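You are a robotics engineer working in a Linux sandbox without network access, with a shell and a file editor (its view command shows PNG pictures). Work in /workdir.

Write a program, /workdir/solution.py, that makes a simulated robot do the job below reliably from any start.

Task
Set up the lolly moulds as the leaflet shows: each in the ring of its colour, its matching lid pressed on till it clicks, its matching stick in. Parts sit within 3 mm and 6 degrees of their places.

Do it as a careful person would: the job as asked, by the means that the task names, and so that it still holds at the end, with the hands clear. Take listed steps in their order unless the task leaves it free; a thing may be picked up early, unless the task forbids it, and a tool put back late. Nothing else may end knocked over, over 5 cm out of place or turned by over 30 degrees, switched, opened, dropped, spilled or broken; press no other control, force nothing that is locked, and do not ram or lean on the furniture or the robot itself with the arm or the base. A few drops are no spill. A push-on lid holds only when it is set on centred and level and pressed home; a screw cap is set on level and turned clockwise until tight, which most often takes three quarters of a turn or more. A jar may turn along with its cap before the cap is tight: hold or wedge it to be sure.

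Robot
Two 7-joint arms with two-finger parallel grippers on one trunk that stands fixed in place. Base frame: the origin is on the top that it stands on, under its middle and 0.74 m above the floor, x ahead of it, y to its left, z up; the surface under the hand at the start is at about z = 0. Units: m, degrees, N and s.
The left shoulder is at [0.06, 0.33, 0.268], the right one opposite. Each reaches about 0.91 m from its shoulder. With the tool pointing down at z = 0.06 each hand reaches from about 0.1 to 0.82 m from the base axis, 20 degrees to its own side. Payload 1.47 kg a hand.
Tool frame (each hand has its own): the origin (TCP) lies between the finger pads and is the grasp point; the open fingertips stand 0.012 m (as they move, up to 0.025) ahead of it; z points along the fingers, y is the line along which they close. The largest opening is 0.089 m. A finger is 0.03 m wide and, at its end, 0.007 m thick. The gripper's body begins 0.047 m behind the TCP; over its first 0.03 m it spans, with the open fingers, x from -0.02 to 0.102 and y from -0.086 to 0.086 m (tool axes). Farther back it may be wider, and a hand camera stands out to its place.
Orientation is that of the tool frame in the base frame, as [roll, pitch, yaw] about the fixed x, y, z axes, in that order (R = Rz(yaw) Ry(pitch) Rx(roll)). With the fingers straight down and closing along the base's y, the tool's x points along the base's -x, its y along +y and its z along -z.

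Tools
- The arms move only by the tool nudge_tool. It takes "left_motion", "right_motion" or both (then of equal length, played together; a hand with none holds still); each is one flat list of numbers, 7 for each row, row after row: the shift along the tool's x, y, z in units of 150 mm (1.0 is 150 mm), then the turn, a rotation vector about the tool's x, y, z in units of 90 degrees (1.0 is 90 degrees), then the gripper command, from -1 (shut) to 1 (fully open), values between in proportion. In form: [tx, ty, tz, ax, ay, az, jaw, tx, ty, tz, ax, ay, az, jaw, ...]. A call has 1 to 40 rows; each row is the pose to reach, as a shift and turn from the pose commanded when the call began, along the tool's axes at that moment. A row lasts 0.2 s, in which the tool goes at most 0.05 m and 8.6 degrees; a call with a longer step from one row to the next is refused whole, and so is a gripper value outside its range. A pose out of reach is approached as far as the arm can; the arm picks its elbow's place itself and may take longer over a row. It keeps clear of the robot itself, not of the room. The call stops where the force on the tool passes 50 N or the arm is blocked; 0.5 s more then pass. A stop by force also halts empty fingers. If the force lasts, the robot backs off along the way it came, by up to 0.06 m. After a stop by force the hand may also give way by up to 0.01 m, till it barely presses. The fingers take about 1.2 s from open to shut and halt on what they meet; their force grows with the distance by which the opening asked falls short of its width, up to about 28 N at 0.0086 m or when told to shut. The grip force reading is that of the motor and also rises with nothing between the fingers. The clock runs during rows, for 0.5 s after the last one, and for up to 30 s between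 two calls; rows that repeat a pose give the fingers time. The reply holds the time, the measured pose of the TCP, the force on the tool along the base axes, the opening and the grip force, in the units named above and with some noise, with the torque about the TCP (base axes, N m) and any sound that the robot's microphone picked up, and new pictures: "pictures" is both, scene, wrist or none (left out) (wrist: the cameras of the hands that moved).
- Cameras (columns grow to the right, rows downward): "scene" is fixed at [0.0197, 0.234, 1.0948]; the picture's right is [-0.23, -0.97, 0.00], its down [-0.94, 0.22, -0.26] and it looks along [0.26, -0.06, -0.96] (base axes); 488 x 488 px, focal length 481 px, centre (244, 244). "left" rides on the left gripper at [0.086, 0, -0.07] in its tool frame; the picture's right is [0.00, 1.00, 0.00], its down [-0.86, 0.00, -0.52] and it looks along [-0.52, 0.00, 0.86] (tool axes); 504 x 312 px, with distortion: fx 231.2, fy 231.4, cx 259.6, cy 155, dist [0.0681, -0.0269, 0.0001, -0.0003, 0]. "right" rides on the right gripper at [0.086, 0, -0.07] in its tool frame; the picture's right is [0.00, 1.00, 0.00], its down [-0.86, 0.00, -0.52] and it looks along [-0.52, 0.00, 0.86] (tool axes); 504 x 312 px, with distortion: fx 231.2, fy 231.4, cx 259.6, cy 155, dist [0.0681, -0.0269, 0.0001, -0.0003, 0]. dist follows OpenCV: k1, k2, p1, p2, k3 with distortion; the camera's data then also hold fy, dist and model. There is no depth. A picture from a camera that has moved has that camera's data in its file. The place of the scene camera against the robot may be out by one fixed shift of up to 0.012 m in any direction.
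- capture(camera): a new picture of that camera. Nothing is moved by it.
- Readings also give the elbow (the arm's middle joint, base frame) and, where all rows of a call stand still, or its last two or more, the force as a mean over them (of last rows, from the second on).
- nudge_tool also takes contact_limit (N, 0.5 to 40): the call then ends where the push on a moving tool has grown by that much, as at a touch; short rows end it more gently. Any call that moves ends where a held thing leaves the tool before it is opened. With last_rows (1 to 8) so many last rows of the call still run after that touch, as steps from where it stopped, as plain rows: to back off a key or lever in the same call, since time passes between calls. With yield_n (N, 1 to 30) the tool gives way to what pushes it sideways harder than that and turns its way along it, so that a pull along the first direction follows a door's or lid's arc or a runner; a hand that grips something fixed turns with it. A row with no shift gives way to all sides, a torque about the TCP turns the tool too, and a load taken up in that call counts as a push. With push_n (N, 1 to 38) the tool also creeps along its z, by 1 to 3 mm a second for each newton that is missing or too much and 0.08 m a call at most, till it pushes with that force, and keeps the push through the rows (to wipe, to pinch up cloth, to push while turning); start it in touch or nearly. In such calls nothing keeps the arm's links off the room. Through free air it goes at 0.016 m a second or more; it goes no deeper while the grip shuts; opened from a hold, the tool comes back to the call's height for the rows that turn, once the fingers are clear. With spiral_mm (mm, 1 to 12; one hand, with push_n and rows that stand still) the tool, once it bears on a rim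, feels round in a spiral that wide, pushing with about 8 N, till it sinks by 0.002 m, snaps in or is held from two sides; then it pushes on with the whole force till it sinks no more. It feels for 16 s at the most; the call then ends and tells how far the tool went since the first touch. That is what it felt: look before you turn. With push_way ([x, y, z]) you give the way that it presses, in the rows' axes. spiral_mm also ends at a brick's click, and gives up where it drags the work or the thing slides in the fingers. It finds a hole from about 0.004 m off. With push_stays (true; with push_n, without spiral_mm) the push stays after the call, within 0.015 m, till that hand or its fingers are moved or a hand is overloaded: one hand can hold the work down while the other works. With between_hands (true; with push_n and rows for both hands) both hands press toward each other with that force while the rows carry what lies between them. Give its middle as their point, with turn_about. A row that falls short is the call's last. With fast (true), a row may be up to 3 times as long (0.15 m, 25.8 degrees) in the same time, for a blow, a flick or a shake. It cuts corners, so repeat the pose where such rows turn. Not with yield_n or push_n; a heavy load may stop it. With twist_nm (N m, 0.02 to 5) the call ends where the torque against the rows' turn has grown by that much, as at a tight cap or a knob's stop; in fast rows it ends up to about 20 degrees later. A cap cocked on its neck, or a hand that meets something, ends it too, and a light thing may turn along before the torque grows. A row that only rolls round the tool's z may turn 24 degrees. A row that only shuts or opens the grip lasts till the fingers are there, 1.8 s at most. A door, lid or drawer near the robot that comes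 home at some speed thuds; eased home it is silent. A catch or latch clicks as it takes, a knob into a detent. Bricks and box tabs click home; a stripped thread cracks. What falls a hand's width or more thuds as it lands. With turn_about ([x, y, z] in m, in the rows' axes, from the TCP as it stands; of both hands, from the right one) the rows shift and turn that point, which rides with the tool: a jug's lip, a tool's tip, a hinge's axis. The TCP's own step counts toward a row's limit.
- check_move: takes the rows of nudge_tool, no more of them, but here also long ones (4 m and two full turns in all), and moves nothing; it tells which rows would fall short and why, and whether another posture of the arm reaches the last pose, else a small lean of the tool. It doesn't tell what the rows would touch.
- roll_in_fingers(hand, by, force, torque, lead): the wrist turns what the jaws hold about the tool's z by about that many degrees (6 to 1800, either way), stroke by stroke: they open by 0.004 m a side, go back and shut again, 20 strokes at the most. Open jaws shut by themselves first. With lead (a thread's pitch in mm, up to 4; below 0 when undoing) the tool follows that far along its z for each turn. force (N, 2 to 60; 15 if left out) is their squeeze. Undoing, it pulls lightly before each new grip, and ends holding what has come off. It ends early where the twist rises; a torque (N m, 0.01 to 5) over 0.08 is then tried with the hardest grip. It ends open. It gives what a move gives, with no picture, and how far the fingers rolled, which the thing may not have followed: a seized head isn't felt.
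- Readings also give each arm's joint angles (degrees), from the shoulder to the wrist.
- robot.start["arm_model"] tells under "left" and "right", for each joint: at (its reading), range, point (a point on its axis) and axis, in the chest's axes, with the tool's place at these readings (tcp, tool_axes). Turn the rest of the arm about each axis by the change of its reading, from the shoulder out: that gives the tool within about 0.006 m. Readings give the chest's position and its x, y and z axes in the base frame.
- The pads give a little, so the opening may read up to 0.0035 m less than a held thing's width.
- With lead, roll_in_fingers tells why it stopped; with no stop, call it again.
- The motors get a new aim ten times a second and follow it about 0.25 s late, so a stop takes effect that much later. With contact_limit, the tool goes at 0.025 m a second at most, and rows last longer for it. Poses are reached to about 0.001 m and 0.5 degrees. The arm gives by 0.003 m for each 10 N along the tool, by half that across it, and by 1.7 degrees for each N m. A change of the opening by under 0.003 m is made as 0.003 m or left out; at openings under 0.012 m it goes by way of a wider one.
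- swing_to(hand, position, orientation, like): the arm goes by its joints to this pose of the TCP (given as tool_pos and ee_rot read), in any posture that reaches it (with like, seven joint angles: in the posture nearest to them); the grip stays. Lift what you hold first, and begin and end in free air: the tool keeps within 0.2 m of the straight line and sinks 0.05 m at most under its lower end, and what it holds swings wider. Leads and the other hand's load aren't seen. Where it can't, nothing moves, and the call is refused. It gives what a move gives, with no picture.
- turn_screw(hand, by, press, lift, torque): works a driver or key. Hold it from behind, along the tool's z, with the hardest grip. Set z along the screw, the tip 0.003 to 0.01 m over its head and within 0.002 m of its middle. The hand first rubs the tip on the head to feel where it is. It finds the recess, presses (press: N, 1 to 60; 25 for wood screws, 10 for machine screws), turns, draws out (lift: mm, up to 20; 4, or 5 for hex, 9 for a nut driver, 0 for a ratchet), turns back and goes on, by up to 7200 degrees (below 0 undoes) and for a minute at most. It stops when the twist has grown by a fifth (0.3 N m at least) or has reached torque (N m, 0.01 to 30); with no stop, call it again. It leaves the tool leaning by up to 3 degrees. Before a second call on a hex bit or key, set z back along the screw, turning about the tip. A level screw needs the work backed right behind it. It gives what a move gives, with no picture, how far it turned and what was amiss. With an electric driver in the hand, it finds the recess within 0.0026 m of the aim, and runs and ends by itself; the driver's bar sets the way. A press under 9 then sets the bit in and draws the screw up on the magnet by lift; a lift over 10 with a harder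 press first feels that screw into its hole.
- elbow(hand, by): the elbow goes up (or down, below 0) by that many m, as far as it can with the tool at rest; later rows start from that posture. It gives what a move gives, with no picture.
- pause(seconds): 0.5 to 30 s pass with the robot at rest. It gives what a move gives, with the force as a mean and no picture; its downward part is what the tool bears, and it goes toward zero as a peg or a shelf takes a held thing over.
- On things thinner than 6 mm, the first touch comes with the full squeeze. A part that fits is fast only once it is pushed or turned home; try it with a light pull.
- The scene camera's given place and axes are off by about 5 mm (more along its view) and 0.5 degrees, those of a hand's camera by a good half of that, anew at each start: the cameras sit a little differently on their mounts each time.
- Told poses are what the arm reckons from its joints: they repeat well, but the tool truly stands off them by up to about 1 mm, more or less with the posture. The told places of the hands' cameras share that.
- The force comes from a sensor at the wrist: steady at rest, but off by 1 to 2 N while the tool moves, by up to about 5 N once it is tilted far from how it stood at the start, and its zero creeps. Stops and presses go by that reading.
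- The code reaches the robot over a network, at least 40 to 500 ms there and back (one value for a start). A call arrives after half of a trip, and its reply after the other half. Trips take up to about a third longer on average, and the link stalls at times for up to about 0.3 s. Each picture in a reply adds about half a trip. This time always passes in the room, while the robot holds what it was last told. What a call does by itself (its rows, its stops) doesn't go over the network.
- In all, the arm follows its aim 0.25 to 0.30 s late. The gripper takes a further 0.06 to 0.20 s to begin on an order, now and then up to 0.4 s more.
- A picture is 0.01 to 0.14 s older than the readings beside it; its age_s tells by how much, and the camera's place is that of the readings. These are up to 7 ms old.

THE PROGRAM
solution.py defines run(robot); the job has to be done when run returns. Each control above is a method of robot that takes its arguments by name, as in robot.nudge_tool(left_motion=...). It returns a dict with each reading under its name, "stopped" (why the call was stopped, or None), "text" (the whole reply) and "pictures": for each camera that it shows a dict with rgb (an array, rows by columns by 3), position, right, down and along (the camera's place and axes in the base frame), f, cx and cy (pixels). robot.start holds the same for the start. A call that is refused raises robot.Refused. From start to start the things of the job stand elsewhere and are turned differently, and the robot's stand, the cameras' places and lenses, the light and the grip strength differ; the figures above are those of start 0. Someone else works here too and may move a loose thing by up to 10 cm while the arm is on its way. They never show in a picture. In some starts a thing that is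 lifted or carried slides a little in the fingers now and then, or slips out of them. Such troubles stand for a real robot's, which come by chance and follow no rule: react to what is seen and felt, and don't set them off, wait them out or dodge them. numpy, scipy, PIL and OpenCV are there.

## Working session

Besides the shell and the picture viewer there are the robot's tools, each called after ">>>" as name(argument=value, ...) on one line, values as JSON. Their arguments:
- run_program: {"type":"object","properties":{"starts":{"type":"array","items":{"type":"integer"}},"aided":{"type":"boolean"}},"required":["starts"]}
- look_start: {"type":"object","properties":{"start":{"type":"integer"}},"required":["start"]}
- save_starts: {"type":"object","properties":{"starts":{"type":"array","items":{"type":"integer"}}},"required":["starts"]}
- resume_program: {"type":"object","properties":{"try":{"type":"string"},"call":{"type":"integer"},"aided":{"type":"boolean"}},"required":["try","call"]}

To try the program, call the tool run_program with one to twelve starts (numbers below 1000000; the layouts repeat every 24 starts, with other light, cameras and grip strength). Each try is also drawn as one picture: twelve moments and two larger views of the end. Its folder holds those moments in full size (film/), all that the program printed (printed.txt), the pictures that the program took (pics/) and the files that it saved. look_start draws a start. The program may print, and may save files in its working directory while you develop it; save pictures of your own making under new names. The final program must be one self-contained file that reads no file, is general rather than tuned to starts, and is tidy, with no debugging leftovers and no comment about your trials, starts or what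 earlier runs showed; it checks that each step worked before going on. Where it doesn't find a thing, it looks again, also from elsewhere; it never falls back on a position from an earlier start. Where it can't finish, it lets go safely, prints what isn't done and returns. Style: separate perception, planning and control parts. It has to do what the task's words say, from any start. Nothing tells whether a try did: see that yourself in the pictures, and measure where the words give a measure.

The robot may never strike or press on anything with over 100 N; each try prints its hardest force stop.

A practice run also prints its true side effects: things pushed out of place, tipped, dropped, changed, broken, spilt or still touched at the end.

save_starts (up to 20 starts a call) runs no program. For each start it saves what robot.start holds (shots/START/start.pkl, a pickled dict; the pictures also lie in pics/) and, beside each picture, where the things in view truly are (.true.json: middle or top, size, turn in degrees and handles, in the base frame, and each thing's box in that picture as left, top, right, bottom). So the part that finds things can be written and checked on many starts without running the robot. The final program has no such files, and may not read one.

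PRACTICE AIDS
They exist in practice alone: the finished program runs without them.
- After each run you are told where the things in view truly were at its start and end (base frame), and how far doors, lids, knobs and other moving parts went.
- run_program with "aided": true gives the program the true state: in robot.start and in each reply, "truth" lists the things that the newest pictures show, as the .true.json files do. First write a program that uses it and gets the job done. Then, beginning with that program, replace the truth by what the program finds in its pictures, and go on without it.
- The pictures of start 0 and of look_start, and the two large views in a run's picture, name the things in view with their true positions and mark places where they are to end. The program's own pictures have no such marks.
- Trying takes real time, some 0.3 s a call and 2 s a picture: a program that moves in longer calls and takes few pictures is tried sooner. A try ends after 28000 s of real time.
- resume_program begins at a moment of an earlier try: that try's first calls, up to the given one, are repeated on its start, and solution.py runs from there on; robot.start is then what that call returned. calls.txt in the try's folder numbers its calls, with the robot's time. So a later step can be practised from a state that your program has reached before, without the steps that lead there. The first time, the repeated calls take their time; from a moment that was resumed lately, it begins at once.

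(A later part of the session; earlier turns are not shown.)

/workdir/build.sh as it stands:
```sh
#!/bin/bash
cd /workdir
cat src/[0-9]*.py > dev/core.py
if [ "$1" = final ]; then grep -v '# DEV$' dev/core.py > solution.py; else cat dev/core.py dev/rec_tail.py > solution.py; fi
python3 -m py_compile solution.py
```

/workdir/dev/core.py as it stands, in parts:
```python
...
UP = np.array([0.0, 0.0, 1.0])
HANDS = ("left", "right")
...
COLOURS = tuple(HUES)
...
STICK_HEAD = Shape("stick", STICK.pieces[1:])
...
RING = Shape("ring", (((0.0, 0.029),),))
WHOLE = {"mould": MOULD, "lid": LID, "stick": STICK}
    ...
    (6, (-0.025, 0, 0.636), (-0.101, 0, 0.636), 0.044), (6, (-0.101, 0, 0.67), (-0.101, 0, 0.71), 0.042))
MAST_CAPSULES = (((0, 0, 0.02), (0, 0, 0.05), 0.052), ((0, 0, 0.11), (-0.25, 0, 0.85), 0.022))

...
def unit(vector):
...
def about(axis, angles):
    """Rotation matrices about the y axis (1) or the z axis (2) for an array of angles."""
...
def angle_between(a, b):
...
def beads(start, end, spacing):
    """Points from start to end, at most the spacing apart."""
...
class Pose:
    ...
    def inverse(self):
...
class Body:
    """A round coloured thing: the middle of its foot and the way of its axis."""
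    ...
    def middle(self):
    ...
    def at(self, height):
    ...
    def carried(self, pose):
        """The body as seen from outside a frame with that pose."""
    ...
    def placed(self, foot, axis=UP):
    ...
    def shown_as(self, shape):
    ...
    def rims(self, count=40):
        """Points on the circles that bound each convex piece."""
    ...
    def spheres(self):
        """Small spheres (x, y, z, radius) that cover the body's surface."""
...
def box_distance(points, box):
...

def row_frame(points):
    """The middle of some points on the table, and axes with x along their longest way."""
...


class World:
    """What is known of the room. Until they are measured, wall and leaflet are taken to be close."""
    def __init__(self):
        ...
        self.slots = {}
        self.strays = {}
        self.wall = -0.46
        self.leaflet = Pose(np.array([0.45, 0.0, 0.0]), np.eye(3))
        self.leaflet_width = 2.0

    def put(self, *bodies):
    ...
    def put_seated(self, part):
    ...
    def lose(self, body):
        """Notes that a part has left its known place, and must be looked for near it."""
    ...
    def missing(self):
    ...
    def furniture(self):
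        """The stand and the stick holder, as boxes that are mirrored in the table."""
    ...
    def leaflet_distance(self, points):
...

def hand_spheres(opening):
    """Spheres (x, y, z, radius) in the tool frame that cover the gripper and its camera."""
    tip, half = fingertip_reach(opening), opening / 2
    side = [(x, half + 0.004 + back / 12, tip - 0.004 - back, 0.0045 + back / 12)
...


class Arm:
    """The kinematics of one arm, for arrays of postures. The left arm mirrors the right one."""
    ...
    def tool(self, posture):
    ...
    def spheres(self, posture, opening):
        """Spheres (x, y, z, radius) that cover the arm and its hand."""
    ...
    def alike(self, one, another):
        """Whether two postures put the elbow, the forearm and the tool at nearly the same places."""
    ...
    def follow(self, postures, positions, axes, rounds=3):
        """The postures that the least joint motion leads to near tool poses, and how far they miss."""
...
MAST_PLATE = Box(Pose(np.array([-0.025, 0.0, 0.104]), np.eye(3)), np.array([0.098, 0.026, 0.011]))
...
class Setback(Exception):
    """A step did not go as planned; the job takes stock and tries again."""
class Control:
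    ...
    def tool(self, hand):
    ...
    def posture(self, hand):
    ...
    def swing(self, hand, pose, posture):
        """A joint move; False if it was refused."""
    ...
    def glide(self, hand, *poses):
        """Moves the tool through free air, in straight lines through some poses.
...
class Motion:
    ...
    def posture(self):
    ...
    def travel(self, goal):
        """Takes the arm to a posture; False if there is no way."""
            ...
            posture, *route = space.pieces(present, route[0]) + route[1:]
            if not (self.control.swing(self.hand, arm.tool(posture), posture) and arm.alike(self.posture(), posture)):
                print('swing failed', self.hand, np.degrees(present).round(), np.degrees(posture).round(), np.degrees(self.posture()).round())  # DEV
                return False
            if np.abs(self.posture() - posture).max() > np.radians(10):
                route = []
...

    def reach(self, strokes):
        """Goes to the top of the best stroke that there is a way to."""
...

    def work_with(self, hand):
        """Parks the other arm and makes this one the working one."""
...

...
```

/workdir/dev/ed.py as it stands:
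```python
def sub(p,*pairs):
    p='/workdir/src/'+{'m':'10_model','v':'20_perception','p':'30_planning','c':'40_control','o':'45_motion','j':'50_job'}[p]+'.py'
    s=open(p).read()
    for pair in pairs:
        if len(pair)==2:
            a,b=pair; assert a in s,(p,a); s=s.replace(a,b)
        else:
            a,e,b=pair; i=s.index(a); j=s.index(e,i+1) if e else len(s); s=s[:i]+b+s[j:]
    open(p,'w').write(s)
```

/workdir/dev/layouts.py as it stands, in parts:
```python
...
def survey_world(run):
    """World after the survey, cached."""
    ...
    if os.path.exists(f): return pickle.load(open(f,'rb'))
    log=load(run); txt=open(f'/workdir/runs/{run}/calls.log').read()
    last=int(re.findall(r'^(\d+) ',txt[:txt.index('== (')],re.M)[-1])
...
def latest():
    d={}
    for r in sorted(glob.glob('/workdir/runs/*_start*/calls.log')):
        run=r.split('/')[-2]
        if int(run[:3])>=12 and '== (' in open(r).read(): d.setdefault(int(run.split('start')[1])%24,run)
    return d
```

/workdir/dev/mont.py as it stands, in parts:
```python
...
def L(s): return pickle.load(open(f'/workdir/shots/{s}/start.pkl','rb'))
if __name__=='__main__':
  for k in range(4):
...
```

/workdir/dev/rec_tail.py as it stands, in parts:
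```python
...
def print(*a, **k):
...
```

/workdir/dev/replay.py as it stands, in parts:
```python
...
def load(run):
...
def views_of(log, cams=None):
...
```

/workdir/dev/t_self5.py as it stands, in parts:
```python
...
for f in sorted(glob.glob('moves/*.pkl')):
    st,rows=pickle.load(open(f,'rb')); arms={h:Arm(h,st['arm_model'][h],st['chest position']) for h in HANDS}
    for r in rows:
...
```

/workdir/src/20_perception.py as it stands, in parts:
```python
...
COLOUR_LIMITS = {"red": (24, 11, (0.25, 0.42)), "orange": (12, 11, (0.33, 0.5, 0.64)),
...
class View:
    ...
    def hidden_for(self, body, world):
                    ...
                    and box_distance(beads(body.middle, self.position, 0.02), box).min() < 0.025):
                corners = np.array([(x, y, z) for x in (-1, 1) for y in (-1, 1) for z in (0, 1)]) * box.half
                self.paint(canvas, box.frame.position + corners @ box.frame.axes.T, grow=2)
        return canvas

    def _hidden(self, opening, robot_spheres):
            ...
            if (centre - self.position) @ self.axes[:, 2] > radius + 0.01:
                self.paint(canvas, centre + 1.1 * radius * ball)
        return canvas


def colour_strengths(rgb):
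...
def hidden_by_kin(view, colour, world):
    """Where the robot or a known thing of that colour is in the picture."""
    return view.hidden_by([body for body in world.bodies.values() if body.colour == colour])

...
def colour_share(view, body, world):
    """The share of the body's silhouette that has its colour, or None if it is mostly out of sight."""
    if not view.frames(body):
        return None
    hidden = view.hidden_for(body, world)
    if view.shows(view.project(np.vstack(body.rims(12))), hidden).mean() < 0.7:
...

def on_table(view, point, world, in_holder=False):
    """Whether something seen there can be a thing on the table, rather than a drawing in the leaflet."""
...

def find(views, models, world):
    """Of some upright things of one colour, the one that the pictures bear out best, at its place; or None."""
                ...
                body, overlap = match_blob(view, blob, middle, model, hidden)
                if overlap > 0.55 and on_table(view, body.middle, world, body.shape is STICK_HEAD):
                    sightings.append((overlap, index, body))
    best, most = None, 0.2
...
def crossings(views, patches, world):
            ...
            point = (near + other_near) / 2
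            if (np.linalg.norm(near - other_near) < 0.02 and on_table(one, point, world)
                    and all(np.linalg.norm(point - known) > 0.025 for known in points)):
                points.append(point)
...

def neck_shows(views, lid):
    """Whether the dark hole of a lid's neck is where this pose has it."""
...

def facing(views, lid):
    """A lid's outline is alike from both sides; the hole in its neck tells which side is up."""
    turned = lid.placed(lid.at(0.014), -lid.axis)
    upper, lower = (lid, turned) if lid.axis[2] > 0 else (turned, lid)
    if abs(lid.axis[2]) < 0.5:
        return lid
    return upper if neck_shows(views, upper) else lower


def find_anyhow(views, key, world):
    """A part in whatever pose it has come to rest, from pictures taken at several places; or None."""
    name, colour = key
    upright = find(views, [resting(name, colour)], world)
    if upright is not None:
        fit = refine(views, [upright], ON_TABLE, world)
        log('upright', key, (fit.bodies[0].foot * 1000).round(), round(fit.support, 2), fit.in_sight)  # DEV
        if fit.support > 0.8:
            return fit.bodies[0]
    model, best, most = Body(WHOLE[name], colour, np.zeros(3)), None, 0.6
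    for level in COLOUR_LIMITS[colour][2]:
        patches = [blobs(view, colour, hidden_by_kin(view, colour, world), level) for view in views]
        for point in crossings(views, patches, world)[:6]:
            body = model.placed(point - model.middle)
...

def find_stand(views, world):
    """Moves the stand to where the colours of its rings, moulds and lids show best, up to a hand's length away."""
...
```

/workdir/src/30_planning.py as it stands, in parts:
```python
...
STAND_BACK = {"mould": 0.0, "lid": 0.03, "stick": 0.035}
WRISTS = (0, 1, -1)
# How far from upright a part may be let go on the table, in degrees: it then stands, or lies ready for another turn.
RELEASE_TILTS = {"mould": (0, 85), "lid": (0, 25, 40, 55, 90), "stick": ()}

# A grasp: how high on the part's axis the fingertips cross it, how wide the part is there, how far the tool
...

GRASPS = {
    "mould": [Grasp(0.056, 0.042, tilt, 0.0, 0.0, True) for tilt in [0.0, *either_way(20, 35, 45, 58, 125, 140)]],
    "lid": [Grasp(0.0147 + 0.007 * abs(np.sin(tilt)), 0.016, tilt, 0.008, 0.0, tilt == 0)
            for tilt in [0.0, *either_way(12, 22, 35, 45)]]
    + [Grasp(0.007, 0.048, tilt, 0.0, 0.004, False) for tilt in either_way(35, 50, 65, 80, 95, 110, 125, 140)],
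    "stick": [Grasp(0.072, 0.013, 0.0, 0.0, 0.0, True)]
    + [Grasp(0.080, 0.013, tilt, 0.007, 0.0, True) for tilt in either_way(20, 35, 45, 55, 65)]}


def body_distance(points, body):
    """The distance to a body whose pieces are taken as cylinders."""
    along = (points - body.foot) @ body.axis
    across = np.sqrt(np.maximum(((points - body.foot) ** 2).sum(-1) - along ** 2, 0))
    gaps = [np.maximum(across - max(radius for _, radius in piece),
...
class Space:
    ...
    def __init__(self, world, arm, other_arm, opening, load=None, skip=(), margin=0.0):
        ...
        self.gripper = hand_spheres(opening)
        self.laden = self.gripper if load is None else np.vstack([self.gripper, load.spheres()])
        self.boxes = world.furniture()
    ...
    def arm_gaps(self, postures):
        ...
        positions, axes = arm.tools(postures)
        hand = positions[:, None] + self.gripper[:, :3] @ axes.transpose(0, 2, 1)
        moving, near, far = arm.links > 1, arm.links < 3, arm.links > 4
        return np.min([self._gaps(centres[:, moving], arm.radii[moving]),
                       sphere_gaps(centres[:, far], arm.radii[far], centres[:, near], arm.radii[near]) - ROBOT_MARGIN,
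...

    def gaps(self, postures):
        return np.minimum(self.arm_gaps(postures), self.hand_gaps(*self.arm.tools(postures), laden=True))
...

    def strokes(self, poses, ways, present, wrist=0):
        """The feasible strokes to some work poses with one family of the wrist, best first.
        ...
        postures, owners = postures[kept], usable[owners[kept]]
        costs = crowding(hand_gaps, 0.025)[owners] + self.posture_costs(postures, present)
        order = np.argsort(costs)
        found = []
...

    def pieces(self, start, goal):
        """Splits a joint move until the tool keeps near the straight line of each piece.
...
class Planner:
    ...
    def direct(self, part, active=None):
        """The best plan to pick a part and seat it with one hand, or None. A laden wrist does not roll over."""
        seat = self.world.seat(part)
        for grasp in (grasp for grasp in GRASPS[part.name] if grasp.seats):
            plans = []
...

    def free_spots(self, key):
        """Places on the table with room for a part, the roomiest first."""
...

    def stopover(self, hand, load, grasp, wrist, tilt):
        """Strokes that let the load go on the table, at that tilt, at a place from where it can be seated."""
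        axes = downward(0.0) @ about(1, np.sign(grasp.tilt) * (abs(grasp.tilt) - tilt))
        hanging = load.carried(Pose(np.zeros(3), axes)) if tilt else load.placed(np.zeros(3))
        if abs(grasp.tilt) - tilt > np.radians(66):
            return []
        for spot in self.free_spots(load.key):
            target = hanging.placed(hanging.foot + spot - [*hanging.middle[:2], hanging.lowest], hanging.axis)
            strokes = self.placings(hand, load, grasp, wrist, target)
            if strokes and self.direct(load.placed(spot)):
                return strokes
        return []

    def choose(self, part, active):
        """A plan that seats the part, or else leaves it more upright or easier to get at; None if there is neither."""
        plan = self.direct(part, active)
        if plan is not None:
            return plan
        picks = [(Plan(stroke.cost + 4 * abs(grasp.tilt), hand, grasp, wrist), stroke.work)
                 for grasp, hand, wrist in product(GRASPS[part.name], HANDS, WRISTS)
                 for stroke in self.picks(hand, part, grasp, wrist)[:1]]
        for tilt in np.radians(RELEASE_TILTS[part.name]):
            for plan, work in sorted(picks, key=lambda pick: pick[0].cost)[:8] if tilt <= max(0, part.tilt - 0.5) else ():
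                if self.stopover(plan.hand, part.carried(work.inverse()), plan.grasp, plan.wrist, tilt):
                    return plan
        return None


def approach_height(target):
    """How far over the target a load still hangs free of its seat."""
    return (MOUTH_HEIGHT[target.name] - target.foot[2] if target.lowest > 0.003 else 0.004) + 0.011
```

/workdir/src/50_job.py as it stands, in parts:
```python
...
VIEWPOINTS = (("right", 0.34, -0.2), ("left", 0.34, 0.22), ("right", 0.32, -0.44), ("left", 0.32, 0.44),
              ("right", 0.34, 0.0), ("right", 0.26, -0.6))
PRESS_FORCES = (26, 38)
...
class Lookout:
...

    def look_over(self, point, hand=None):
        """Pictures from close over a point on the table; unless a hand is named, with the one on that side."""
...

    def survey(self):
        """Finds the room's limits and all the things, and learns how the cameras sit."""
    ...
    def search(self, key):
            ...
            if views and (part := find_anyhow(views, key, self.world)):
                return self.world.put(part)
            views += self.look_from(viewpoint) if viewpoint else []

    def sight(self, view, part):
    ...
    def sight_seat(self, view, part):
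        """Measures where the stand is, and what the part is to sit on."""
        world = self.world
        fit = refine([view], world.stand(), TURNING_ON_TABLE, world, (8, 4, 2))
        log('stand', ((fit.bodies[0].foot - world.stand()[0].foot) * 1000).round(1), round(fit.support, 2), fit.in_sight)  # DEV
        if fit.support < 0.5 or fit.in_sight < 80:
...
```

View /workdir/dev/o.png

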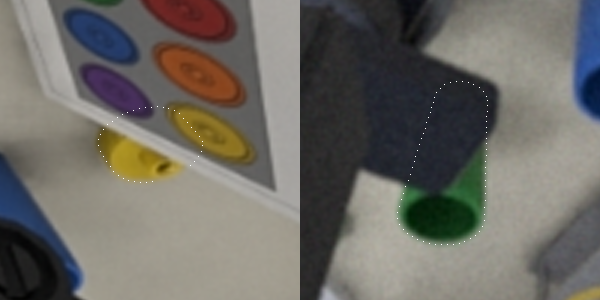

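```bash
cd /workdir/dev; cp -r ../src ../src_016; python3 - <<'EOF'
from ed import sub
sub('m',
('''def row_frame(points):''','''def box_corners(box):
    """The corners of a box, as far as it is above the table."""
    corners = box.frame.position + (list(product((-1, 1), repeat=3)) * box.half) @ box.frame.axes.T
    return np.maximum(corners, [-np.inf, -np.inf, 0])


def row_frame(points):'''),
('''        self.strays = {}
''','''        self.strays = {}
        self.tried = []
'''),
('''

def hand_spheres(opening):''','''
    def leaflet_gap(self, start, end):
        """How near a straight line comes to the leaflet."""
        return self.leaflet_distance(beads(start, end, 0.01)).min()


def hand_spheres(opening):'''),
('''MAST_CAPSULES =''','''# A sphere in the tool frame, at the back of the hand, that the robot will not bring up to its own parts.
HAND_GUARD = (-0.04, 0.0, -0.09, 0.041)
MAST_CAPSULES ='''),
)
sub('v',
('''                corners = np.array([(x, y, z) for x in (-1, 1) for y in (-1, 1) for z in (0, 1)]) * box.half
                self.paint(canvas, box.frame.position + corners @ box.frame.axes.T, grow=2)
''','''                self.paint(canvas, box_corners(box), grow=2)
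'''),
('''                self.paint(canvas, centre + 1.1 * radius * ball)
''','''                self.paint(canvas, centre + 1.1 * radius * ball)
        if self.faces(box_corners(MAST_PLATE)).all():
            self.paint(canvas, box_corners(MAST_PLATE), grow=3)
'''),
('''    if not view.frames(body):
        return None
    hidden''','''    if not view.frames(body) or world.leaflet_gap(view.position, body.middle) < 0.015:
        return None
    hidden'''),
('def on_table(','def find(','''def on_table(view, point, world):
    """Whether something seen there can be a thing on the table. What shows against the leaflet may be a drawing."""
    x, y, z = point
    behind = view.position + (point - view.position) * view.position[2] / max(view.position[2] - z, 0.02)
    return -0.25 < x < 0.78 and abs(y) < 0.9 and -0.01 < z < 0.15 and world.leaflet_gap(view.position, behind) > 0


def wood_share(view, stick):
    """How much of what is seen round a stick's collar has the colour of the holder."""
    collar = stick.rims(16)[0][:16]
    pixels = view.project(1.4 * collar - 0.4 * collar.mean(0))
    return (view.sample(view.strengths["orange"], pixels) > 0.15).mean()


'''),
('''                if overlap > 0.55 and on_table(view, body.middle, world, body.shape is STICK_HEAD):
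''','''                if (overlap > 0.55 and on_table(view, body.middle, world)
                        and (body.shape is not STICK_HEAD or wood_share(view, body) > 0.15)):
'''),
('''            if (np.linalg.norm(near - other_near) < 0.02 and on_table(one, point, world)
''','''            borne = point[2] < 0.06 or any(box_distance(point, box) < 0.08 for box in world.furniture())
            if (np.linalg.norm(near - other_near) < 0.02 and borne
                    and (on_table(one, point, world) or on_table(another, point, world))
'''),
('def neck_shows(','def find_anyhow(','''def facing(views, lid):
    """A lid's outline is alike from both sides; the place of its dark hole tells which side is up."""
    turned = lid.placed(lid.at(0.014), -lid.axis)
    upright, flipped = (lid, turned) if lid.axis[2] > 0 else (turned, lid)
    holes = np.array([upright.at(lid.height), flipped.at(0.012)])
    shades = [view.sample(view.rgb, view.project(holes)).sum(-1).ravel()
              for view in views if view.faces(holes).all() and view.shows(view.project(holes)).all()]
    log('neck', np.round(shades).tolist())  # DEV
    if abs(lid.axis[2]) < 0.5 or not shades:
        return lid
    return (upright, flipped)[np.median(shades, 0).argmin()]


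def at_rest(body):
    """The body set exactly on the table, and exactly on end, where it nearly is so."""
    if abs(body.axis[2]) > np.cos(0.12 if body.lowest < 0.006 else 0.06):
        axis = np.sign(body.axis[2]) * UP
        body = body.placed(body.middle - body.height / 2 * axis, axis)
    return body.placed(body.foot - body.lowest * UP, body.axis) if body.lowest < 0.004 else body


'''),
('''    model, best, most = Body(WHOLE[name]''','def find_stand(','''    model, best, most = Body(WHOLE[name], colour, np.zeros(3)), None, 0.0
    for level in COLOUR_LIMITS[colour][2]:
        patches = [blobs(view, colour, hidden_by_kin(view, colour, world), level) for view in views]
        for point in crossings(views, patches, world)[:6]:
            body = model.placed(point - model.middle)
            body, score = fit_anyhow(body, *probes(views, patches, body, world))
            fit = refine(views, [body], ANYHOW, world, (4, 3, 2, 2))
            log('anyhow', key, level, (body.middle * 1000).round(), round(np.degrees(body.tilt)), round(score, 2), round(fit.support, 2), fit.in_sight)  # DEV
            if (score > 0.6 and fit.support > 0.5 and fit.in_sight > 60 and score + fit.support > most
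                    and any(on_table(view, body.middle, world) for view in views)):
                best, most = fit.bodies[0], score + fit.support
    if best is not None:
        best = at_rest(facing(views, best) if name == "lid" else best)
        log('fallen', key, (best.middle * 1000).round(1), best.axis.round(2), round(np.degrees(best.tilt)))  # DEV
    return best


'''),
('''    return view.hidden_by([body for body in world.bodies.values() if body.colour == colour])''',
'''    return view.hidden_by([body.shown_as(WHOLE.get(body.name, RING))
                           for body in world.bodies.values() if body.colour == colour])'''),
)
EOF
cd ..; ./build.sh; cd dev; cat > t_wood.py <<'EOF'
from layouts import *
from multiprocessing import Pool
def go(run):
    log=load(run); txt=open(f'/workdir/runs/{run}/calls.log').read()
    last=int(re.findall(r'^(\d+) ',txt[:txt.index('== (')],re.M)[-1])
    vs,c=views_of(log[:last+1]); w=World(); measure_room(vs[:6],w); n=6; take_stock(vs[:6],w); m6=w.missing()
    while w.missing() and n<len(vs)-6: n+=3; take_stock(vs[:n],w)
    for h in HANDS: calibrate(c[h],[v for v in vs if v.hand==h],w)
    take_stock(vs,w)
    T={}
    for v in vs:
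        for t in v.truth or []: T[t['name'].split()[-1],t['name'].split()[0]]=np.array(t['centre'][:2])
    bad=[(k,(b.foot[:2]*1000).round().tolist()) for k,b in w.bodies.items() if k in T and np.linalg.norm(b.foot[:2]-T[k])>0.004]
    ws=[wood_share(v,b) for v in vs for b in w.bodies.values() if b.name=='stick' and (colour_share(v,b,w) or 0)>0.6]
    return f'{run} views {len(vs)} used {n} miss6 {m6} missing {w.missing()} bad {bad} wood {np.percentile(ws,[0,10,50]).round(2)}'
if __name__=='__main__':
    runs=[r.split('/')[-2] for r in sorted(glob.glob('/workdir/runs/*_start*/calls.log')) if int(r.split('/')[-2][:3])>=12 and '== (' in open(r).read()]
    d={int(r.split('start')[1]):r for r in runs}
    with Pool(2) as p:
        for o in p.imap(go,[d[k] for k in sorted(d)]): print(o,flush=True)
EOF
time python3 t_wood.py
```

```text
multiprocessing.pool.RemoteTraceback: 
"""
Traceback (most recent call last):
  File "/workdir/dev/t_wood.py", line 4, in go
    log=load(run); txt=open(f'/workdir/runs/{run}/calls.log').read()
  File "/workdir/dev/replay.py", line 6, in load
    return pickle.load(open(f'/workdir/runs/{run}/log.pkl','rb'))
                       ~~~~^^^^^^^^^^^^^^^^^^^^^^^^^^^^^^^^^^^^^
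FileNotFoundError: [Errno 2] No such file or directory: '/workdir/runs/012_start0/log.pkl'
"""

The above exception was the direct cause of the following exception:

Traceback (most recent call last):
  File "/workdir/dev/t_wood.py", line 20, in <module>
    for o in p.imap(go,[d[k] for k in sorted(d)]): print(o,flush=True)
             ~~~~~~^^^^^^^^^^^^^^^^^^^^^^^^^^^^^^
FileNotFoundError: [Errno 2] No such file or directory: '/workdir/runs/012_start0/log.pkl'

real	0m0.423s
user	0m0.512s
sys	0m0.071s
```

```bash
cd /workdir/dev; df -h /workdir | tail -1; du -sh ../runs; sed -i "s/>=12 and '== (' in/>=12 and os.path.exists(r.replace('calls.log','log.pkl')) and '== (' in/" t_wood.py; time python3 t_wood.py 2>&1 | tr -d "',"
```

```text
/dev/vda        252G  2.8G   79G   4% /
1.4G	../runs
015_start2 views 15 used 9 miss6 [(ring red) (ring orange) (ring yellow) (ring green) (ring blue) (ring purple)] missing [] bad [((mould green) [310.0 376.0])] wood [0.38 0.49 0.75]
013_start3 views 12 used 6 miss6 [] missing [] bad [] wood [0.44 0.61 0.81]
016_start4 views 12 used 6 miss6 [] missing [] bad [] wood [0.62 0.69 0.81]
013_start6 views 12 used 6 miss6 [] missing [] bad [] wood [0.56 0.69 0.75]
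016_start8 views 12 used 6 miss6 [] missing [] bad [] wood [0.38 0.55 0.81]
013_start9 views 15 used 9 miss6 [(lid orange) (lid green)] missing [] bad [] wood [0.44 0.62 0.81]
013_start10 views 18 used 9 miss6 [(ring red) (ring orange) (ring yellow) (ring green) (ring blue) (ring purple) (mould red) (mould orange)] missing [] bad [((mould red) [112.0 507.0]) ((mould orange) [155.0 613.0])] wood [0.38 0.68 0.75]
014_start11 views 12 used 6 miss6 [] missing [] bad [] wood [0.38 0.47 0.81]
013_start12 views 12 used 6 miss6 [] missing [] bad [] wood [0.5  0.72 0.81]
013_start13 views 12 used 6 miss6 [] missing [] bad [] wood [0.38 0.44 0.81]
016_start14 views 15 used 9 miss6 [(mould blue)] missing [] bad [] wood [0.38 0.45 0.75]
016_start15 views 12 used 6 miss6 [] missing [] bad [] wood [0.56 0.71 0.81]
016_start16 views 15 used 9 miss6 [(ring red) (ring orange) (ring yellow) (ring green) (ring blue) (ring purple) (stick green) (lid orange)] missing [] bad [] wood [0.44 0.62 0.81]
016_start17 views 18 used 12 miss6 [(ring red) (ring orange) (ring yellow) (ring green) (ring blue) (ring purple)] missing [] bad [] wood [0.5  0.58 0.78]
016_start18 views 12 used 6 miss6 [] missing [] bad [] wood [0.38 0.55 0.75]
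016_start19 views 12 used 6 miss6 [] missing [] bad [((mould orange) [340.0 348.0])] wood [0.38 0.57 0.75]
016_start20 views 12 used 6 miss6 [] missing [] bad [] wood [0.5  0.74 0.81]
016_start21 views 18 used 12 miss6 [(mould orange)] missing [] bad [] wood [0.5  0.58 0.75]
016_start22 views 12 used 6 miss6 [] missing [] bad [] wood [0.5  0.63 0.81]
016_start23 views 15 used 9 miss6 [(lid blue)] missing [] bad [] wood [0.38 0.52 0.81]
real	0m56.730s
user	1m46.852s
sys	0m1.371s
```

```bash
cd /workdir/dev; python3 - <<'EOF'
from ed import sub
sub('v',('wood_share(view, body) > 0.15','wood_share(view, body) > 0.25'))
sub('p',
('''RELEASE_TILTS = {"mould": (0, 85), "lid": (0, 25, 40, 55, 90), "stick": ()}
''','''RELEASE_TILTS = {"mould": (0, 85), "lid": (0, 25, 40, 90, 180), "stick": (85,)}
TOPPLES_AT = np.radians(55)
'''),
('GRASPS = {','def body_distance','''GRASPS = {
    "mould": [Grasp(0.056, 0.042, tilt, 0.0, 0.0, True) for tilt in [0.0, *either_way(20, 35, 45, 58)]]
    + [Grasp(0.061, 0.042, tilt, 0.0, 0.008, False) for tilt in either_way(72, 85, 100)]
    + [Grasp(0.058, 0.040, tilt, 0.0, 0.0, False) for tilt in either_way(125, 140)],
    "lid": [Grasp(0.0147 + 0.007 * abs(np.sin(tilt)), 0.016, tilt, 0.008, 0.0, tilt == 0)
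            for tilt in [0.0, *either_way(12, 22, 35, 45)]]
    + [Grasp(0.007, 0.048, tilt, 0.0, 0.004, False) for tilt in either_way(35, 50, 65, 80, 95, 110, 125, 140, 160)],
    "stick": [Grasp(0.072, 0.013, 0.0, 0.0, 0.0, True)]
    + [Grasp(0.080, 0.013, tilt, 0.007, 0.0, True) for tilt in either_way(20, 35, 45, 55, 65)]
    + [Grasp(0.087, 0.013, tilt, 0.0, 0.003, False) for tilt in either_way(85, 100)]}


'''),
('''        self.laden = self.gripper if''','''        self.guarded = np.vstack([self.gripper, HAND_GUARD])
        self.laden = self.gripper if'''),
('''        hand = positions[:, None] + self.gripper[:, :3] @ axes.transpose(0, 2, 1)
        moving''','''        hand = positions[:, None] + self.guarded[:, :3] @ axes.transpose(0, 2, 1)
        moving'''),
('''        return np.min([self._gaps(centres[:, moving]''','''    def gaps(self''','''        own = np.min([sphere_gaps(centres[:, far], arm.radii[far], centres[:, near], arm.radii[near]),
                      sphere_gaps(hand, self.guarded[:, 3], centres[:, ~far], arm.radii[~far]),
                      sphere_gaps(hand[:, -1:], self.guarded[-1:, 3], self.robot[:, :3], self.robot[:, 3])], 0)
        return np.minimum(self._gaps(centres[:, moving], arm.radii[moving]), own - ROBOT_MARGIN)

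'''),
('''    def strokes(self, poses''','''    def repeat_cost(self, pose):
        """Makes a new attempt at a step differ from those before it."""
        return 5.0 * sum(arm is self.arm and np.linalg.norm(pose.position - tried.position) < 0.02
                         and np.abs(pose.axes - tried.axes).max() < 0.28 for arm, tried in self.world.tried)

    def strokes(self, poses'''),
('''        costs = crowding(hand_gaps, 0.025)[owners] + self.posture_costs(postures, present)
''','''        costs = crowding(hand_gaps, 0.025) + [self.repeat_cost(pose) for pose in poses]
        costs = costs[owners] + self.posture_costs(postures, present)
'''),
('''    def pieces(self, start, goal):''','''    def can_glide(self, posture, poses):
        """Whether the arm stays clear as the tool is led through some poses."""
        postures = [posture[None]]
        for pose in poses:
            postures.append(self.arm.follow(postures[-1], pose.position[None], pose.axes[None], rounds=8)[0])
        gaps = self.arm_gaps(np.vstack(postures))
        return gaps.min() >= min(0, gaps[0])

    def pieces(self, start, goal):'''),
('''        seat = self.world.seat(part)
        for grasp in (grasp''','''    def free_spots''','''        seat, plans = self.world.seat(part), []
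        for grasp in (grasp for grasp in GRASPS[part.name] if grasp.seats):
            for wrist in WRISTS:
                for hand in HANDS:
                    picks = self.picks(hand, part, grasp, wrist)
                    placings = picks and self.placings(hand, part.carried(picks[0].work.inverse()), grasp, wrist, seat)
                    if placings:
                        cost = picks[0].cost + placings[0].cost + 0.8 * (hand != active)
                        plans.append(Plan(cost, hand, grasp, wrist))
                if plans and min(plans).cost < EASY:
                    break
            if plans and min(plans).cost < AWKWARD:
                break
        return min(plans, default=None)

'''),
('''WRISTS = (0, 1, -1)
''','''WRISTS = (0, 1, -1)
EASY, AWKWARD = 6.0, 15.0
'''),
('''    def stopover(self''','''def approach_height''','''    def stopover(self, hand, load, grasp, wrist, tilt):
        """Strokes that let the load go on the table, at that tilt, at a place from where it can be seated."""
        lean = np.sign(grasp.tilt) * (abs(grasp.tilt) - tilt)
        if abs(lean) > np.radians(66):
            return []
        hanging = load.carried(Pose(np.zeros(3), downward(0.0) @ about(1, lean))) if tilt else load.placed(np.zeros(3))
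        for spot in self.free_spots(load.key):
            target = hanging.placed(hanging.foot + spot - [*hanging.middle[:2], hanging.lowest], hanging.axis)
            strokes = self.placings(hand, load, grasp, wrist, target)
            if not strokes or not self.direct(load.placed(spot)):
                continue
            if tilt < TOPPLES_AT or load.name == "lid":
                return strokes
            for work in {id(stroke.work): stroke.work for stroke in strokes}.values():
                if self.direct(load.carried(work)):
                    return [stroke for stroke in strokes if stroke.work is work]
        return []

    def choose(self, part, active):
        """A plan that seats the part, or else leaves it more upright or easier to get at; None if there is neither."""
        plan = self.direct(part, active)
        if plan is not None and plan.cost < 2 * AWKWARD:
            return plan
        picks = [(Plan(stroke.cost + 4 * abs(grasp.tilt), hand, grasp, wrist), stroke.work)
                 for grasp, hand, wrist in product(GRASPS[part.name], HANDS, WRISTS)
                 for stroke in self.picks(hand, part, grasp, wrist)[:1]]
        for tilt in np.radians(RELEASE_TILTS[part.name]):
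            for detour, work in sorted(picks, key=lambda pick: pick[0].cost)[:8]:
                if self.stopover(detour.hand, part.carried(work.inverse()), detour.grasp, detour.wrist, tilt):
                    return detour
        return plan


'''),
)
sub('o',
('''            if not (self.control.swing(self.hand''','''            if np.abs(self.posture()''','''            if not self._swing(space, posture):
                print('swing failed', self.hand, np.degrees(present).round(), np.degrees(posture).round(), np.degrees(self.posture()).round())  # DEV
                return False
'''),
('''    def reach(self, strokes):''','''    def work_with''','''    def _swing(self, space, posture):
        """One joint move. The robot may refuse one that tilts a load; the tool is then led along it by rows."""
        arm, present = self.arms[self.hand], self.posture()
        if self.control.swing(self.hand, arm.tool(posture), posture):
            return arm.alike(self.posture(), posture)
        poses = [arm.tool(step) for step in np.linspace(present, posture, 5)[1:]]
        tilts = max(angle_between(pose.axes[2], self.tool().axes[2]) for pose in poses) > np.radians(8)
        if not (self.load and tilts and space.can_glide(present, poses)):
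            return False
        for pose in poses:
            self.control.glide(self.hand, pose)
        log('special glided', np.degrees(posture).round(), np.degrees(self.posture()).round())  # DEV
        return True

    def reach(self, strokes):
        """Goes to the top of the best stroke that there is a way to."""
        for stroke in strokes[:30:5]:
            self.world.tried.append((self.arms[self.hand], stroke.work))
            if self.travel(stroke.posture):
                log('stroke', self.hand, round(stroke.cost, 2), np.degrees(stroke.posture).round())  # DEV
                return stroke
        raise Setback("there was no clear way for the arm")

'''))
sub('j',
('''              ("right", 0.34, 0.0), ("right", 0.26, -0.6))''','''              ("right", 0.34, 0.0), ("right", 0.26, -0.6), ("right", 0.47, -0.1), ("left", 0.47, 0.15))'''),
('''    def look_over(self, point, hand=None):''','''    def survey(self):''','''    def look_over(self, point, hand=None, heights=(0.22,)):
        """Pictures from close over a point on the table; unless a hand is named, with the one on that side."""
        hand = hand or ("left" if point[1] > 0 else "right")
        away = unit((point - self.motion.arms[hand].shoulder) * [1, 1, 0])
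        shifts = [far * way for far in (0, 0.05, 0.1, 0.15, 0.2) for way in (away, np.eye(3)[0], -away)]
        return self.look_round(hand, [np.append(point[:2], z) + shift for shift in shifts[2:] for z in heights])

'''),
('''                return self.world.put(part)
            views += self.look_from(viewpoint) if viewpoint else []
''','''                return self.inspect(part) if part.tilt else self.world.put(part)
            views += self.look_from(viewpoint) if viewpoint else []

    def inspect(self, part):
        """Looks at a fallen part from as low as there is room, where its outline tells more of how it lies."""
        self.world.put(part)
        views = self.look_over(part.middle, heights=(0.1, 0.14, 0.18, 0.22))
        self.world.lose(part)
        self.world.put(find_anyhow(views, part.key, self.world) or part)
'''),
('''        world = self.world
        for _ in range(ATTEMPTS):''','''        world = self.world
        world.tried.clear()
        for _ in range(ATTEMPTS):'''),
)
EOF
cd ..; ./build.sh; cd dev; rm cache/*; sed -i "s/if int(run\[:3\])>=12 and/if int(run[:3])>=12 and os.path.exists(r.replace('calls.log','log.pkl')) and/" layouts.py; time python3 t_choose.py
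```

```text
2 stand [ 0.26 -0.  ] wall -0.66 missing []
   lid yellow [ 0.56 -0.03] left w0 tilt -12 tip 0.016 cost 1.8 direct False 7s
   lid blue [0.09 0.  ] right w0 tilt 35 tip 0.019 cost 5.4 direct False 6s
3 stand [0.26 0.09] wall -0.55 missing []
4 stand [ 0.19 -0.1 ] wall -0.76 missing []
6 stand [ 0.2  -0.02] wall -0.66 missing []
8 stand [ 0.18 -0.03] wall -0.76 missing []
   lid purple [ 0.12 -0.21] right w1 tilt 0 tip 0.015 cost 9.4 direct True 1s
9 stand [ 0.19 -0.11] wall -0.85 missing []
10 stand [0.25 0.18] wall -0.46 missing []
11 stand [ 0.26 -0.09] wall -0.76 missing []
   lid yellow [ 0.14 -0.41] left w0 tilt 22 tip 0.017 cost 3.8 direct False 8s
12 stand [0.26 0.09] wall -0.56 missing []
13 stand [ 0.25 -0.04] wall -0.67 missing []
   mould purple [0.07 0.2 ] left w1 tilt 0 tip 0.056 cost 10.1 direct True 1s
14 stand [0.27 0.19] wall -0.47 missing []
15 stand [0.4  0.03] wall -0.65 missing []
16 stand [ 0.26 -0.23] wall -0.86 missing []
   lid green [ 0.09 -0.23] right w0 tilt -35 tip 0.019 cost 4.2 direct False 8s
17 stand [0.16 0.12] wall -0.56 missing []
   mould blue [0.18 0.33] left w1 tilt 0 tip 0.056 cost 11.5 direct True 1s
   lid purple [ 0.05 -0.16] right w-1 tilt 0 tip 0.015 cost 9.4 direct True 1s
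18 stand [0.26 0.16] wall -0.51 missing []
   mould green [0.48 0.17] right w0 tilt 20 tip 0.056 cost 3.0 direct True 1s
   lid red [ 0.11 -0.16] left w0 tilt 12 tip 0.016 cost 2.2 direct False 11s
19 stand [ 0.27 -0.01] wall -0.65 missing []
   lid red [ 0.11 -0.22] right w1 tilt 0 tip 0.015 cost 9.2 direct True 1s
20 stand [0.38 0.16] wall -0.56 missing []
   mould green [0.16 0.37] right w0 tilt 20 tip 0.056 cost 2.9 direct True 1s
21 stand [0.2  0.09] wall -0.56 missing []
   lid red [0.54 0.03] left w0 tilt -12 tip 0.016 cost 1.9 direct False 8s
22 stand [0.26 0.14] wall -0.51 missing []
   mould green [0.12 0.23] left w1 tilt 0 tip 0.056 cost 10.0 direct True 1s
23 stand [ 0.31 -0.13] wall -0.81 missing []
   lid red [ 0.08 -0.44] right w1 tilt 0 tip 0.015 cost 10.1 direct True 1s
   lid yellow [ 0.41 -0.34] right w0 tilt -12 tip 0.016 cost 2.2 direct False 8s
   lid green [ 0.05 -0.22] right w0 tilt -35 tip 0.019 cost 4.4 direct False 7s
real	5m43.085s
user	10m42.217s
sys	0m2.575s
```

```bash
cd /workdir/dev; python3 - <<'EOF'
from ed import sub
sub('p',('''        for tilt in np.radians(RELEASE_TILTS[part.name]):
            for detour''','''        for tilt in release_tilts(part):
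            for detour'''),
('''def approach_height''','''def release_tilts(part):
    """The tilts at which a part that is taken from this pose may be let go, the best first."""
    return [tilt for tilt in np.radians(RELEASE_TILTS[part.name]) if tilt < part.tilt + 0.4]


def approach_height'''))
sub('j',('''        motion, (grasp, part, _) = self.motion, self.motion.load
        for tilt in np.radians(RELEASE_TILTS[part.name]):''','''        motion, (grasp, part, origin) = self.motion, self.motion.load
        for tilt in release_tilts(part.carried(origin.work)):'''))
EOF
cd ..; ./build.sh; cd dev; cat > t_fallen.py <<'EOF'
from layouts import *
from multiprocessing import Pool
import time,copy
KINDS=[('mould',85.4),('stick',82),('stick',97),('lid',180),('lid',90),('lid',148),('mould',180)]
def go(a):
    i,(s,run)=a; w,st=survey_world(run); rng=np.random.default_rng(i)
    arms={h:Arm(h,st['arm_model'][h],st['chest position']) for h in HANDS}
    P=Planner(w,arms,lambda h:PARK); name,tilt=KINDS[i%len(KINDS)]; c=COLOURS[rng.integers(6)]
    for n in WHOLE:
        for cc in COLOURS:
            if (n!=name or (cc!=c and rng.random()<0.5)): w.put_seated(w.bodies[n,cc])
        if n==name: break
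    sp=P.space('left',0.0,skip={(name,c)})
    while True:
        h=rng.uniform(0,6.28); ax=about(2,h)@about(1,np.radians(tilt))@UP
        b=Body(WHOLE[name],c,np.array([rng.uniform(.08,.55),rng.uniform(-.45,.45),0]),ax); b=b.placed(b.foot-b.lowest*UP,ax)
        S=b.spheres()[:,:3]
        g=min([sp.room_distance(S).min()]+[box_distance(S,x).min() for x in sp.boxes]+[body_distance(S,x).min() for x in sp.bodies]+[np.linalg.norm(S[:,:2]-p,axis=1).min()-.07 for p in ([.06,.33],[.06,-.33],[0,0])])
        if g>0.003: break
    out=f'{i} L{s} {name} {tilt} at {b.middle[:2].round(2)} h{np.degrees(h):.0f} gap {g*1000:.0f}:'; t=time.time()
    for k in range(4):
        w.put(b); p=P.choose(b,'right')
        if p is None: out+=' NONE'; break
        load=b.carried(P.picks(p.hand,b,p.grasp,p.wrist)[0].work.inverse()); out+=f' {p.hand[0]}{p.wrist}/{np.degrees(p.grasp.tilt):.0f}'
        if p.grasp.seats and P.placings(p.hand,load,p.grasp,p.wrist,w.seat(b)): out+=' seated'; break
        for tl in release_tilts(b):
            if ss:=P.stopover(p.hand,load,p.grasp,p.wrist,tl): break
        b=load.carried(ss[0].work); out+=f'>{np.degrees(tl):.0f}'
        if tl<TOPPLES_AT: b=b.placed(b.middle*[1,1,0])
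    return out+f' {time.time()-t:.0f}s'
if __name__=='__main__':
    d=sorted(latest().items()); ids=eval(sys.argv[1])
    with Pool(2) as p:
        for o in p.imap(go,[(i,d[i%len(d)]) for i in ids]): print(o,flush=True)
EOF
time timeout 570 python3 t_fallen.py 'range(42)'
```

```text
0 L2 mould 85.4 at [0.39 0.02] h218 gap 32: r0/-85>85 r0/-45 seated 8s
1 L3 stick 82 at [0.3 0. ] h298 gap 20: NONE 3s
2 L4 stick 97 at [ 0.12 -0.16] h68 gap 22: NONE 2s
3 L6 lid 180 at [0.16 0.21] h172 gap 60: r0/-125>90 r0/-65>25 r0/0 seated 18s
4 L8 lid 90 at [0.17 0.32] h289 gap 11: l0/-35>0 r0/0 seated 7s
5 L9 lid 148 at [ 0.39 -0.24] h360 gap 33: r0/110>90 l0/-35>0 l0/0 seated 14s
6 L10 mould 180 at [0.24 0.16] h243 gap 4: NONE 1s
7 L11 mould 85.4 at [0.5  0.27] h2 gap 13: l0/-72>85 r0/-20 seated 6s
8 L12 stick 82 at [ 0.21 -0.34] h158 gap 33: l0/-85>85 r0/-55 seated 8s
9 L13 stick 97 at [ 0.54 -0.46] h310 gap 114: r0/85>85 l0/-45 seated 6s
10 L14 lid 180 at [ 0.48 -0.07] h248 gap 32: r0/-125>90 r0/-65>25 r0/0 seated 13s
11 L15 lid 90 at [0.15 0.41] h25 gap 35: l0/-35>0 r0/0 seated 6s
12 L16 lid 148 at [ 0.21 -0.07] h38 gap 43: r0/-95>90 r1/-35>0 l0/0 seated 18s
13 L17 mould 180 at [0.21 0.28] h354 gap 17: r0/-125>85 r0/-45 seated 7s
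14 L18 mould 85.4 at [ 0.4  -0.41] h206 gap 67: r0/-85>85 r0/-20 seated 7s
15 L19 stick 82 at [ 0.23 -0.09] h259 gap 19: r-1/-20 seated 1s
16 L20 stick 97 at [ 0.52 -0.45] h315 gap 82: r0/-100>85 l0/45 seated 8s
17 L21 lid 180 at [0.37 0.21] h154 gap 77: l0/140>90 l0/-65>25 r0/0 seated 18s
18 L22 lid 90 at [0.51 0.4 ] h326 gap 14: l0/110>90 r0/-65>25 r0/0 seated 13s
19 L23 lid 148 at [ 0.33 -0.18] h281 gap 6: NONE 1s
20 L2 mould 180 at [ 0.34 -0.33] h222 gap 11: r0/140>85 r0/-20 seated 6s
21 L3 mould 85.4 at [0.1  0.43] h152 gap 20: l0/-35 seated 1s
22 L4 stick 82 at [ 0.5  -0.44] h306 gap 35: r0/45 seated 1s
23 L6 stick 97 at [0.2  0.24] h73 gap 80: l0/-35 seated 1s
24 L8 lid 180 at [0.12 0.22] h315 gap 34: r0/-125>90 r0/-65>25 r0/0 seated 18s
25 L9 lid 90 at [ 0.46 -0.34] h357 gap 112: r0/45>0 l0/0 seated 7s
26 L10 lid 148 at [0.16 0.04] h228 gap 40: l0/140>90 r0/-65>25 r0/0 seated 16s
27 L11 mould 180 at [ 0.27 -0.29] h339 gap 63: r0/-125>85 r0/-45 seated 8s
28 L12 mould 85.4 at [0.55 0.  ] h315 gap 83: r0/-35 seated 1s
29 L13 stick 82 at [ 0.22 -0.4 ] h142 gap 56: l0/-85>85 r0/45 seated 8s
30 L14 stick 97 at [ 0.11 -0.05] h117 gap 13: NONE 2s
31 L15 lid 180 at [0.16 0.43] h18 gap 51: l0/140>90 r0/-35>0 r0/0 seated 17s
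32 L16 lid 90 at [0.41 0.29] h348 gap 93: l0/-35>0 l0/0 seated 8s
33 L17 lid 148 at [ 0.34 -0.27] h272 gap 4: l0/140>90 r0/45>0 r0/0 seated 13s
34 L18 mould 180 at [0.16 0.33] h274 gap 14: l0/140>85 r0/-35 seated 7s
35 L19 mould 85.4 at [ 0.49 -0.32] h325 gap 28: r0/-35 seated 1s
36 L20 stick 82 at [ 0.44 -0.24] h193 gap 23: r0/-100>85 l0/45 seated 8s
37 L21 stick 97 at [0.14 0.24] h88 gap 22: NONE 2s
38 L22 lid 180 at [ 0.31 -0.06] h300 gap 14: r1/-125>90 l0/65>25 r0/0 seated 14s
39 L23 lid 90 at [0.19 0.41] h54 gap 65: l0/-35>0 r0/0 seated 7s
40 L2 lid 148 at [0.23 0.09] h171 gap 4: NONE 1s
41 L3 mould 180 at [0.42 0.32] h224 gap 5: l0/140>85 r0/-20 seated 6s
real	2m41.012s
user	5m7.765s
sys	0m6.234s
```

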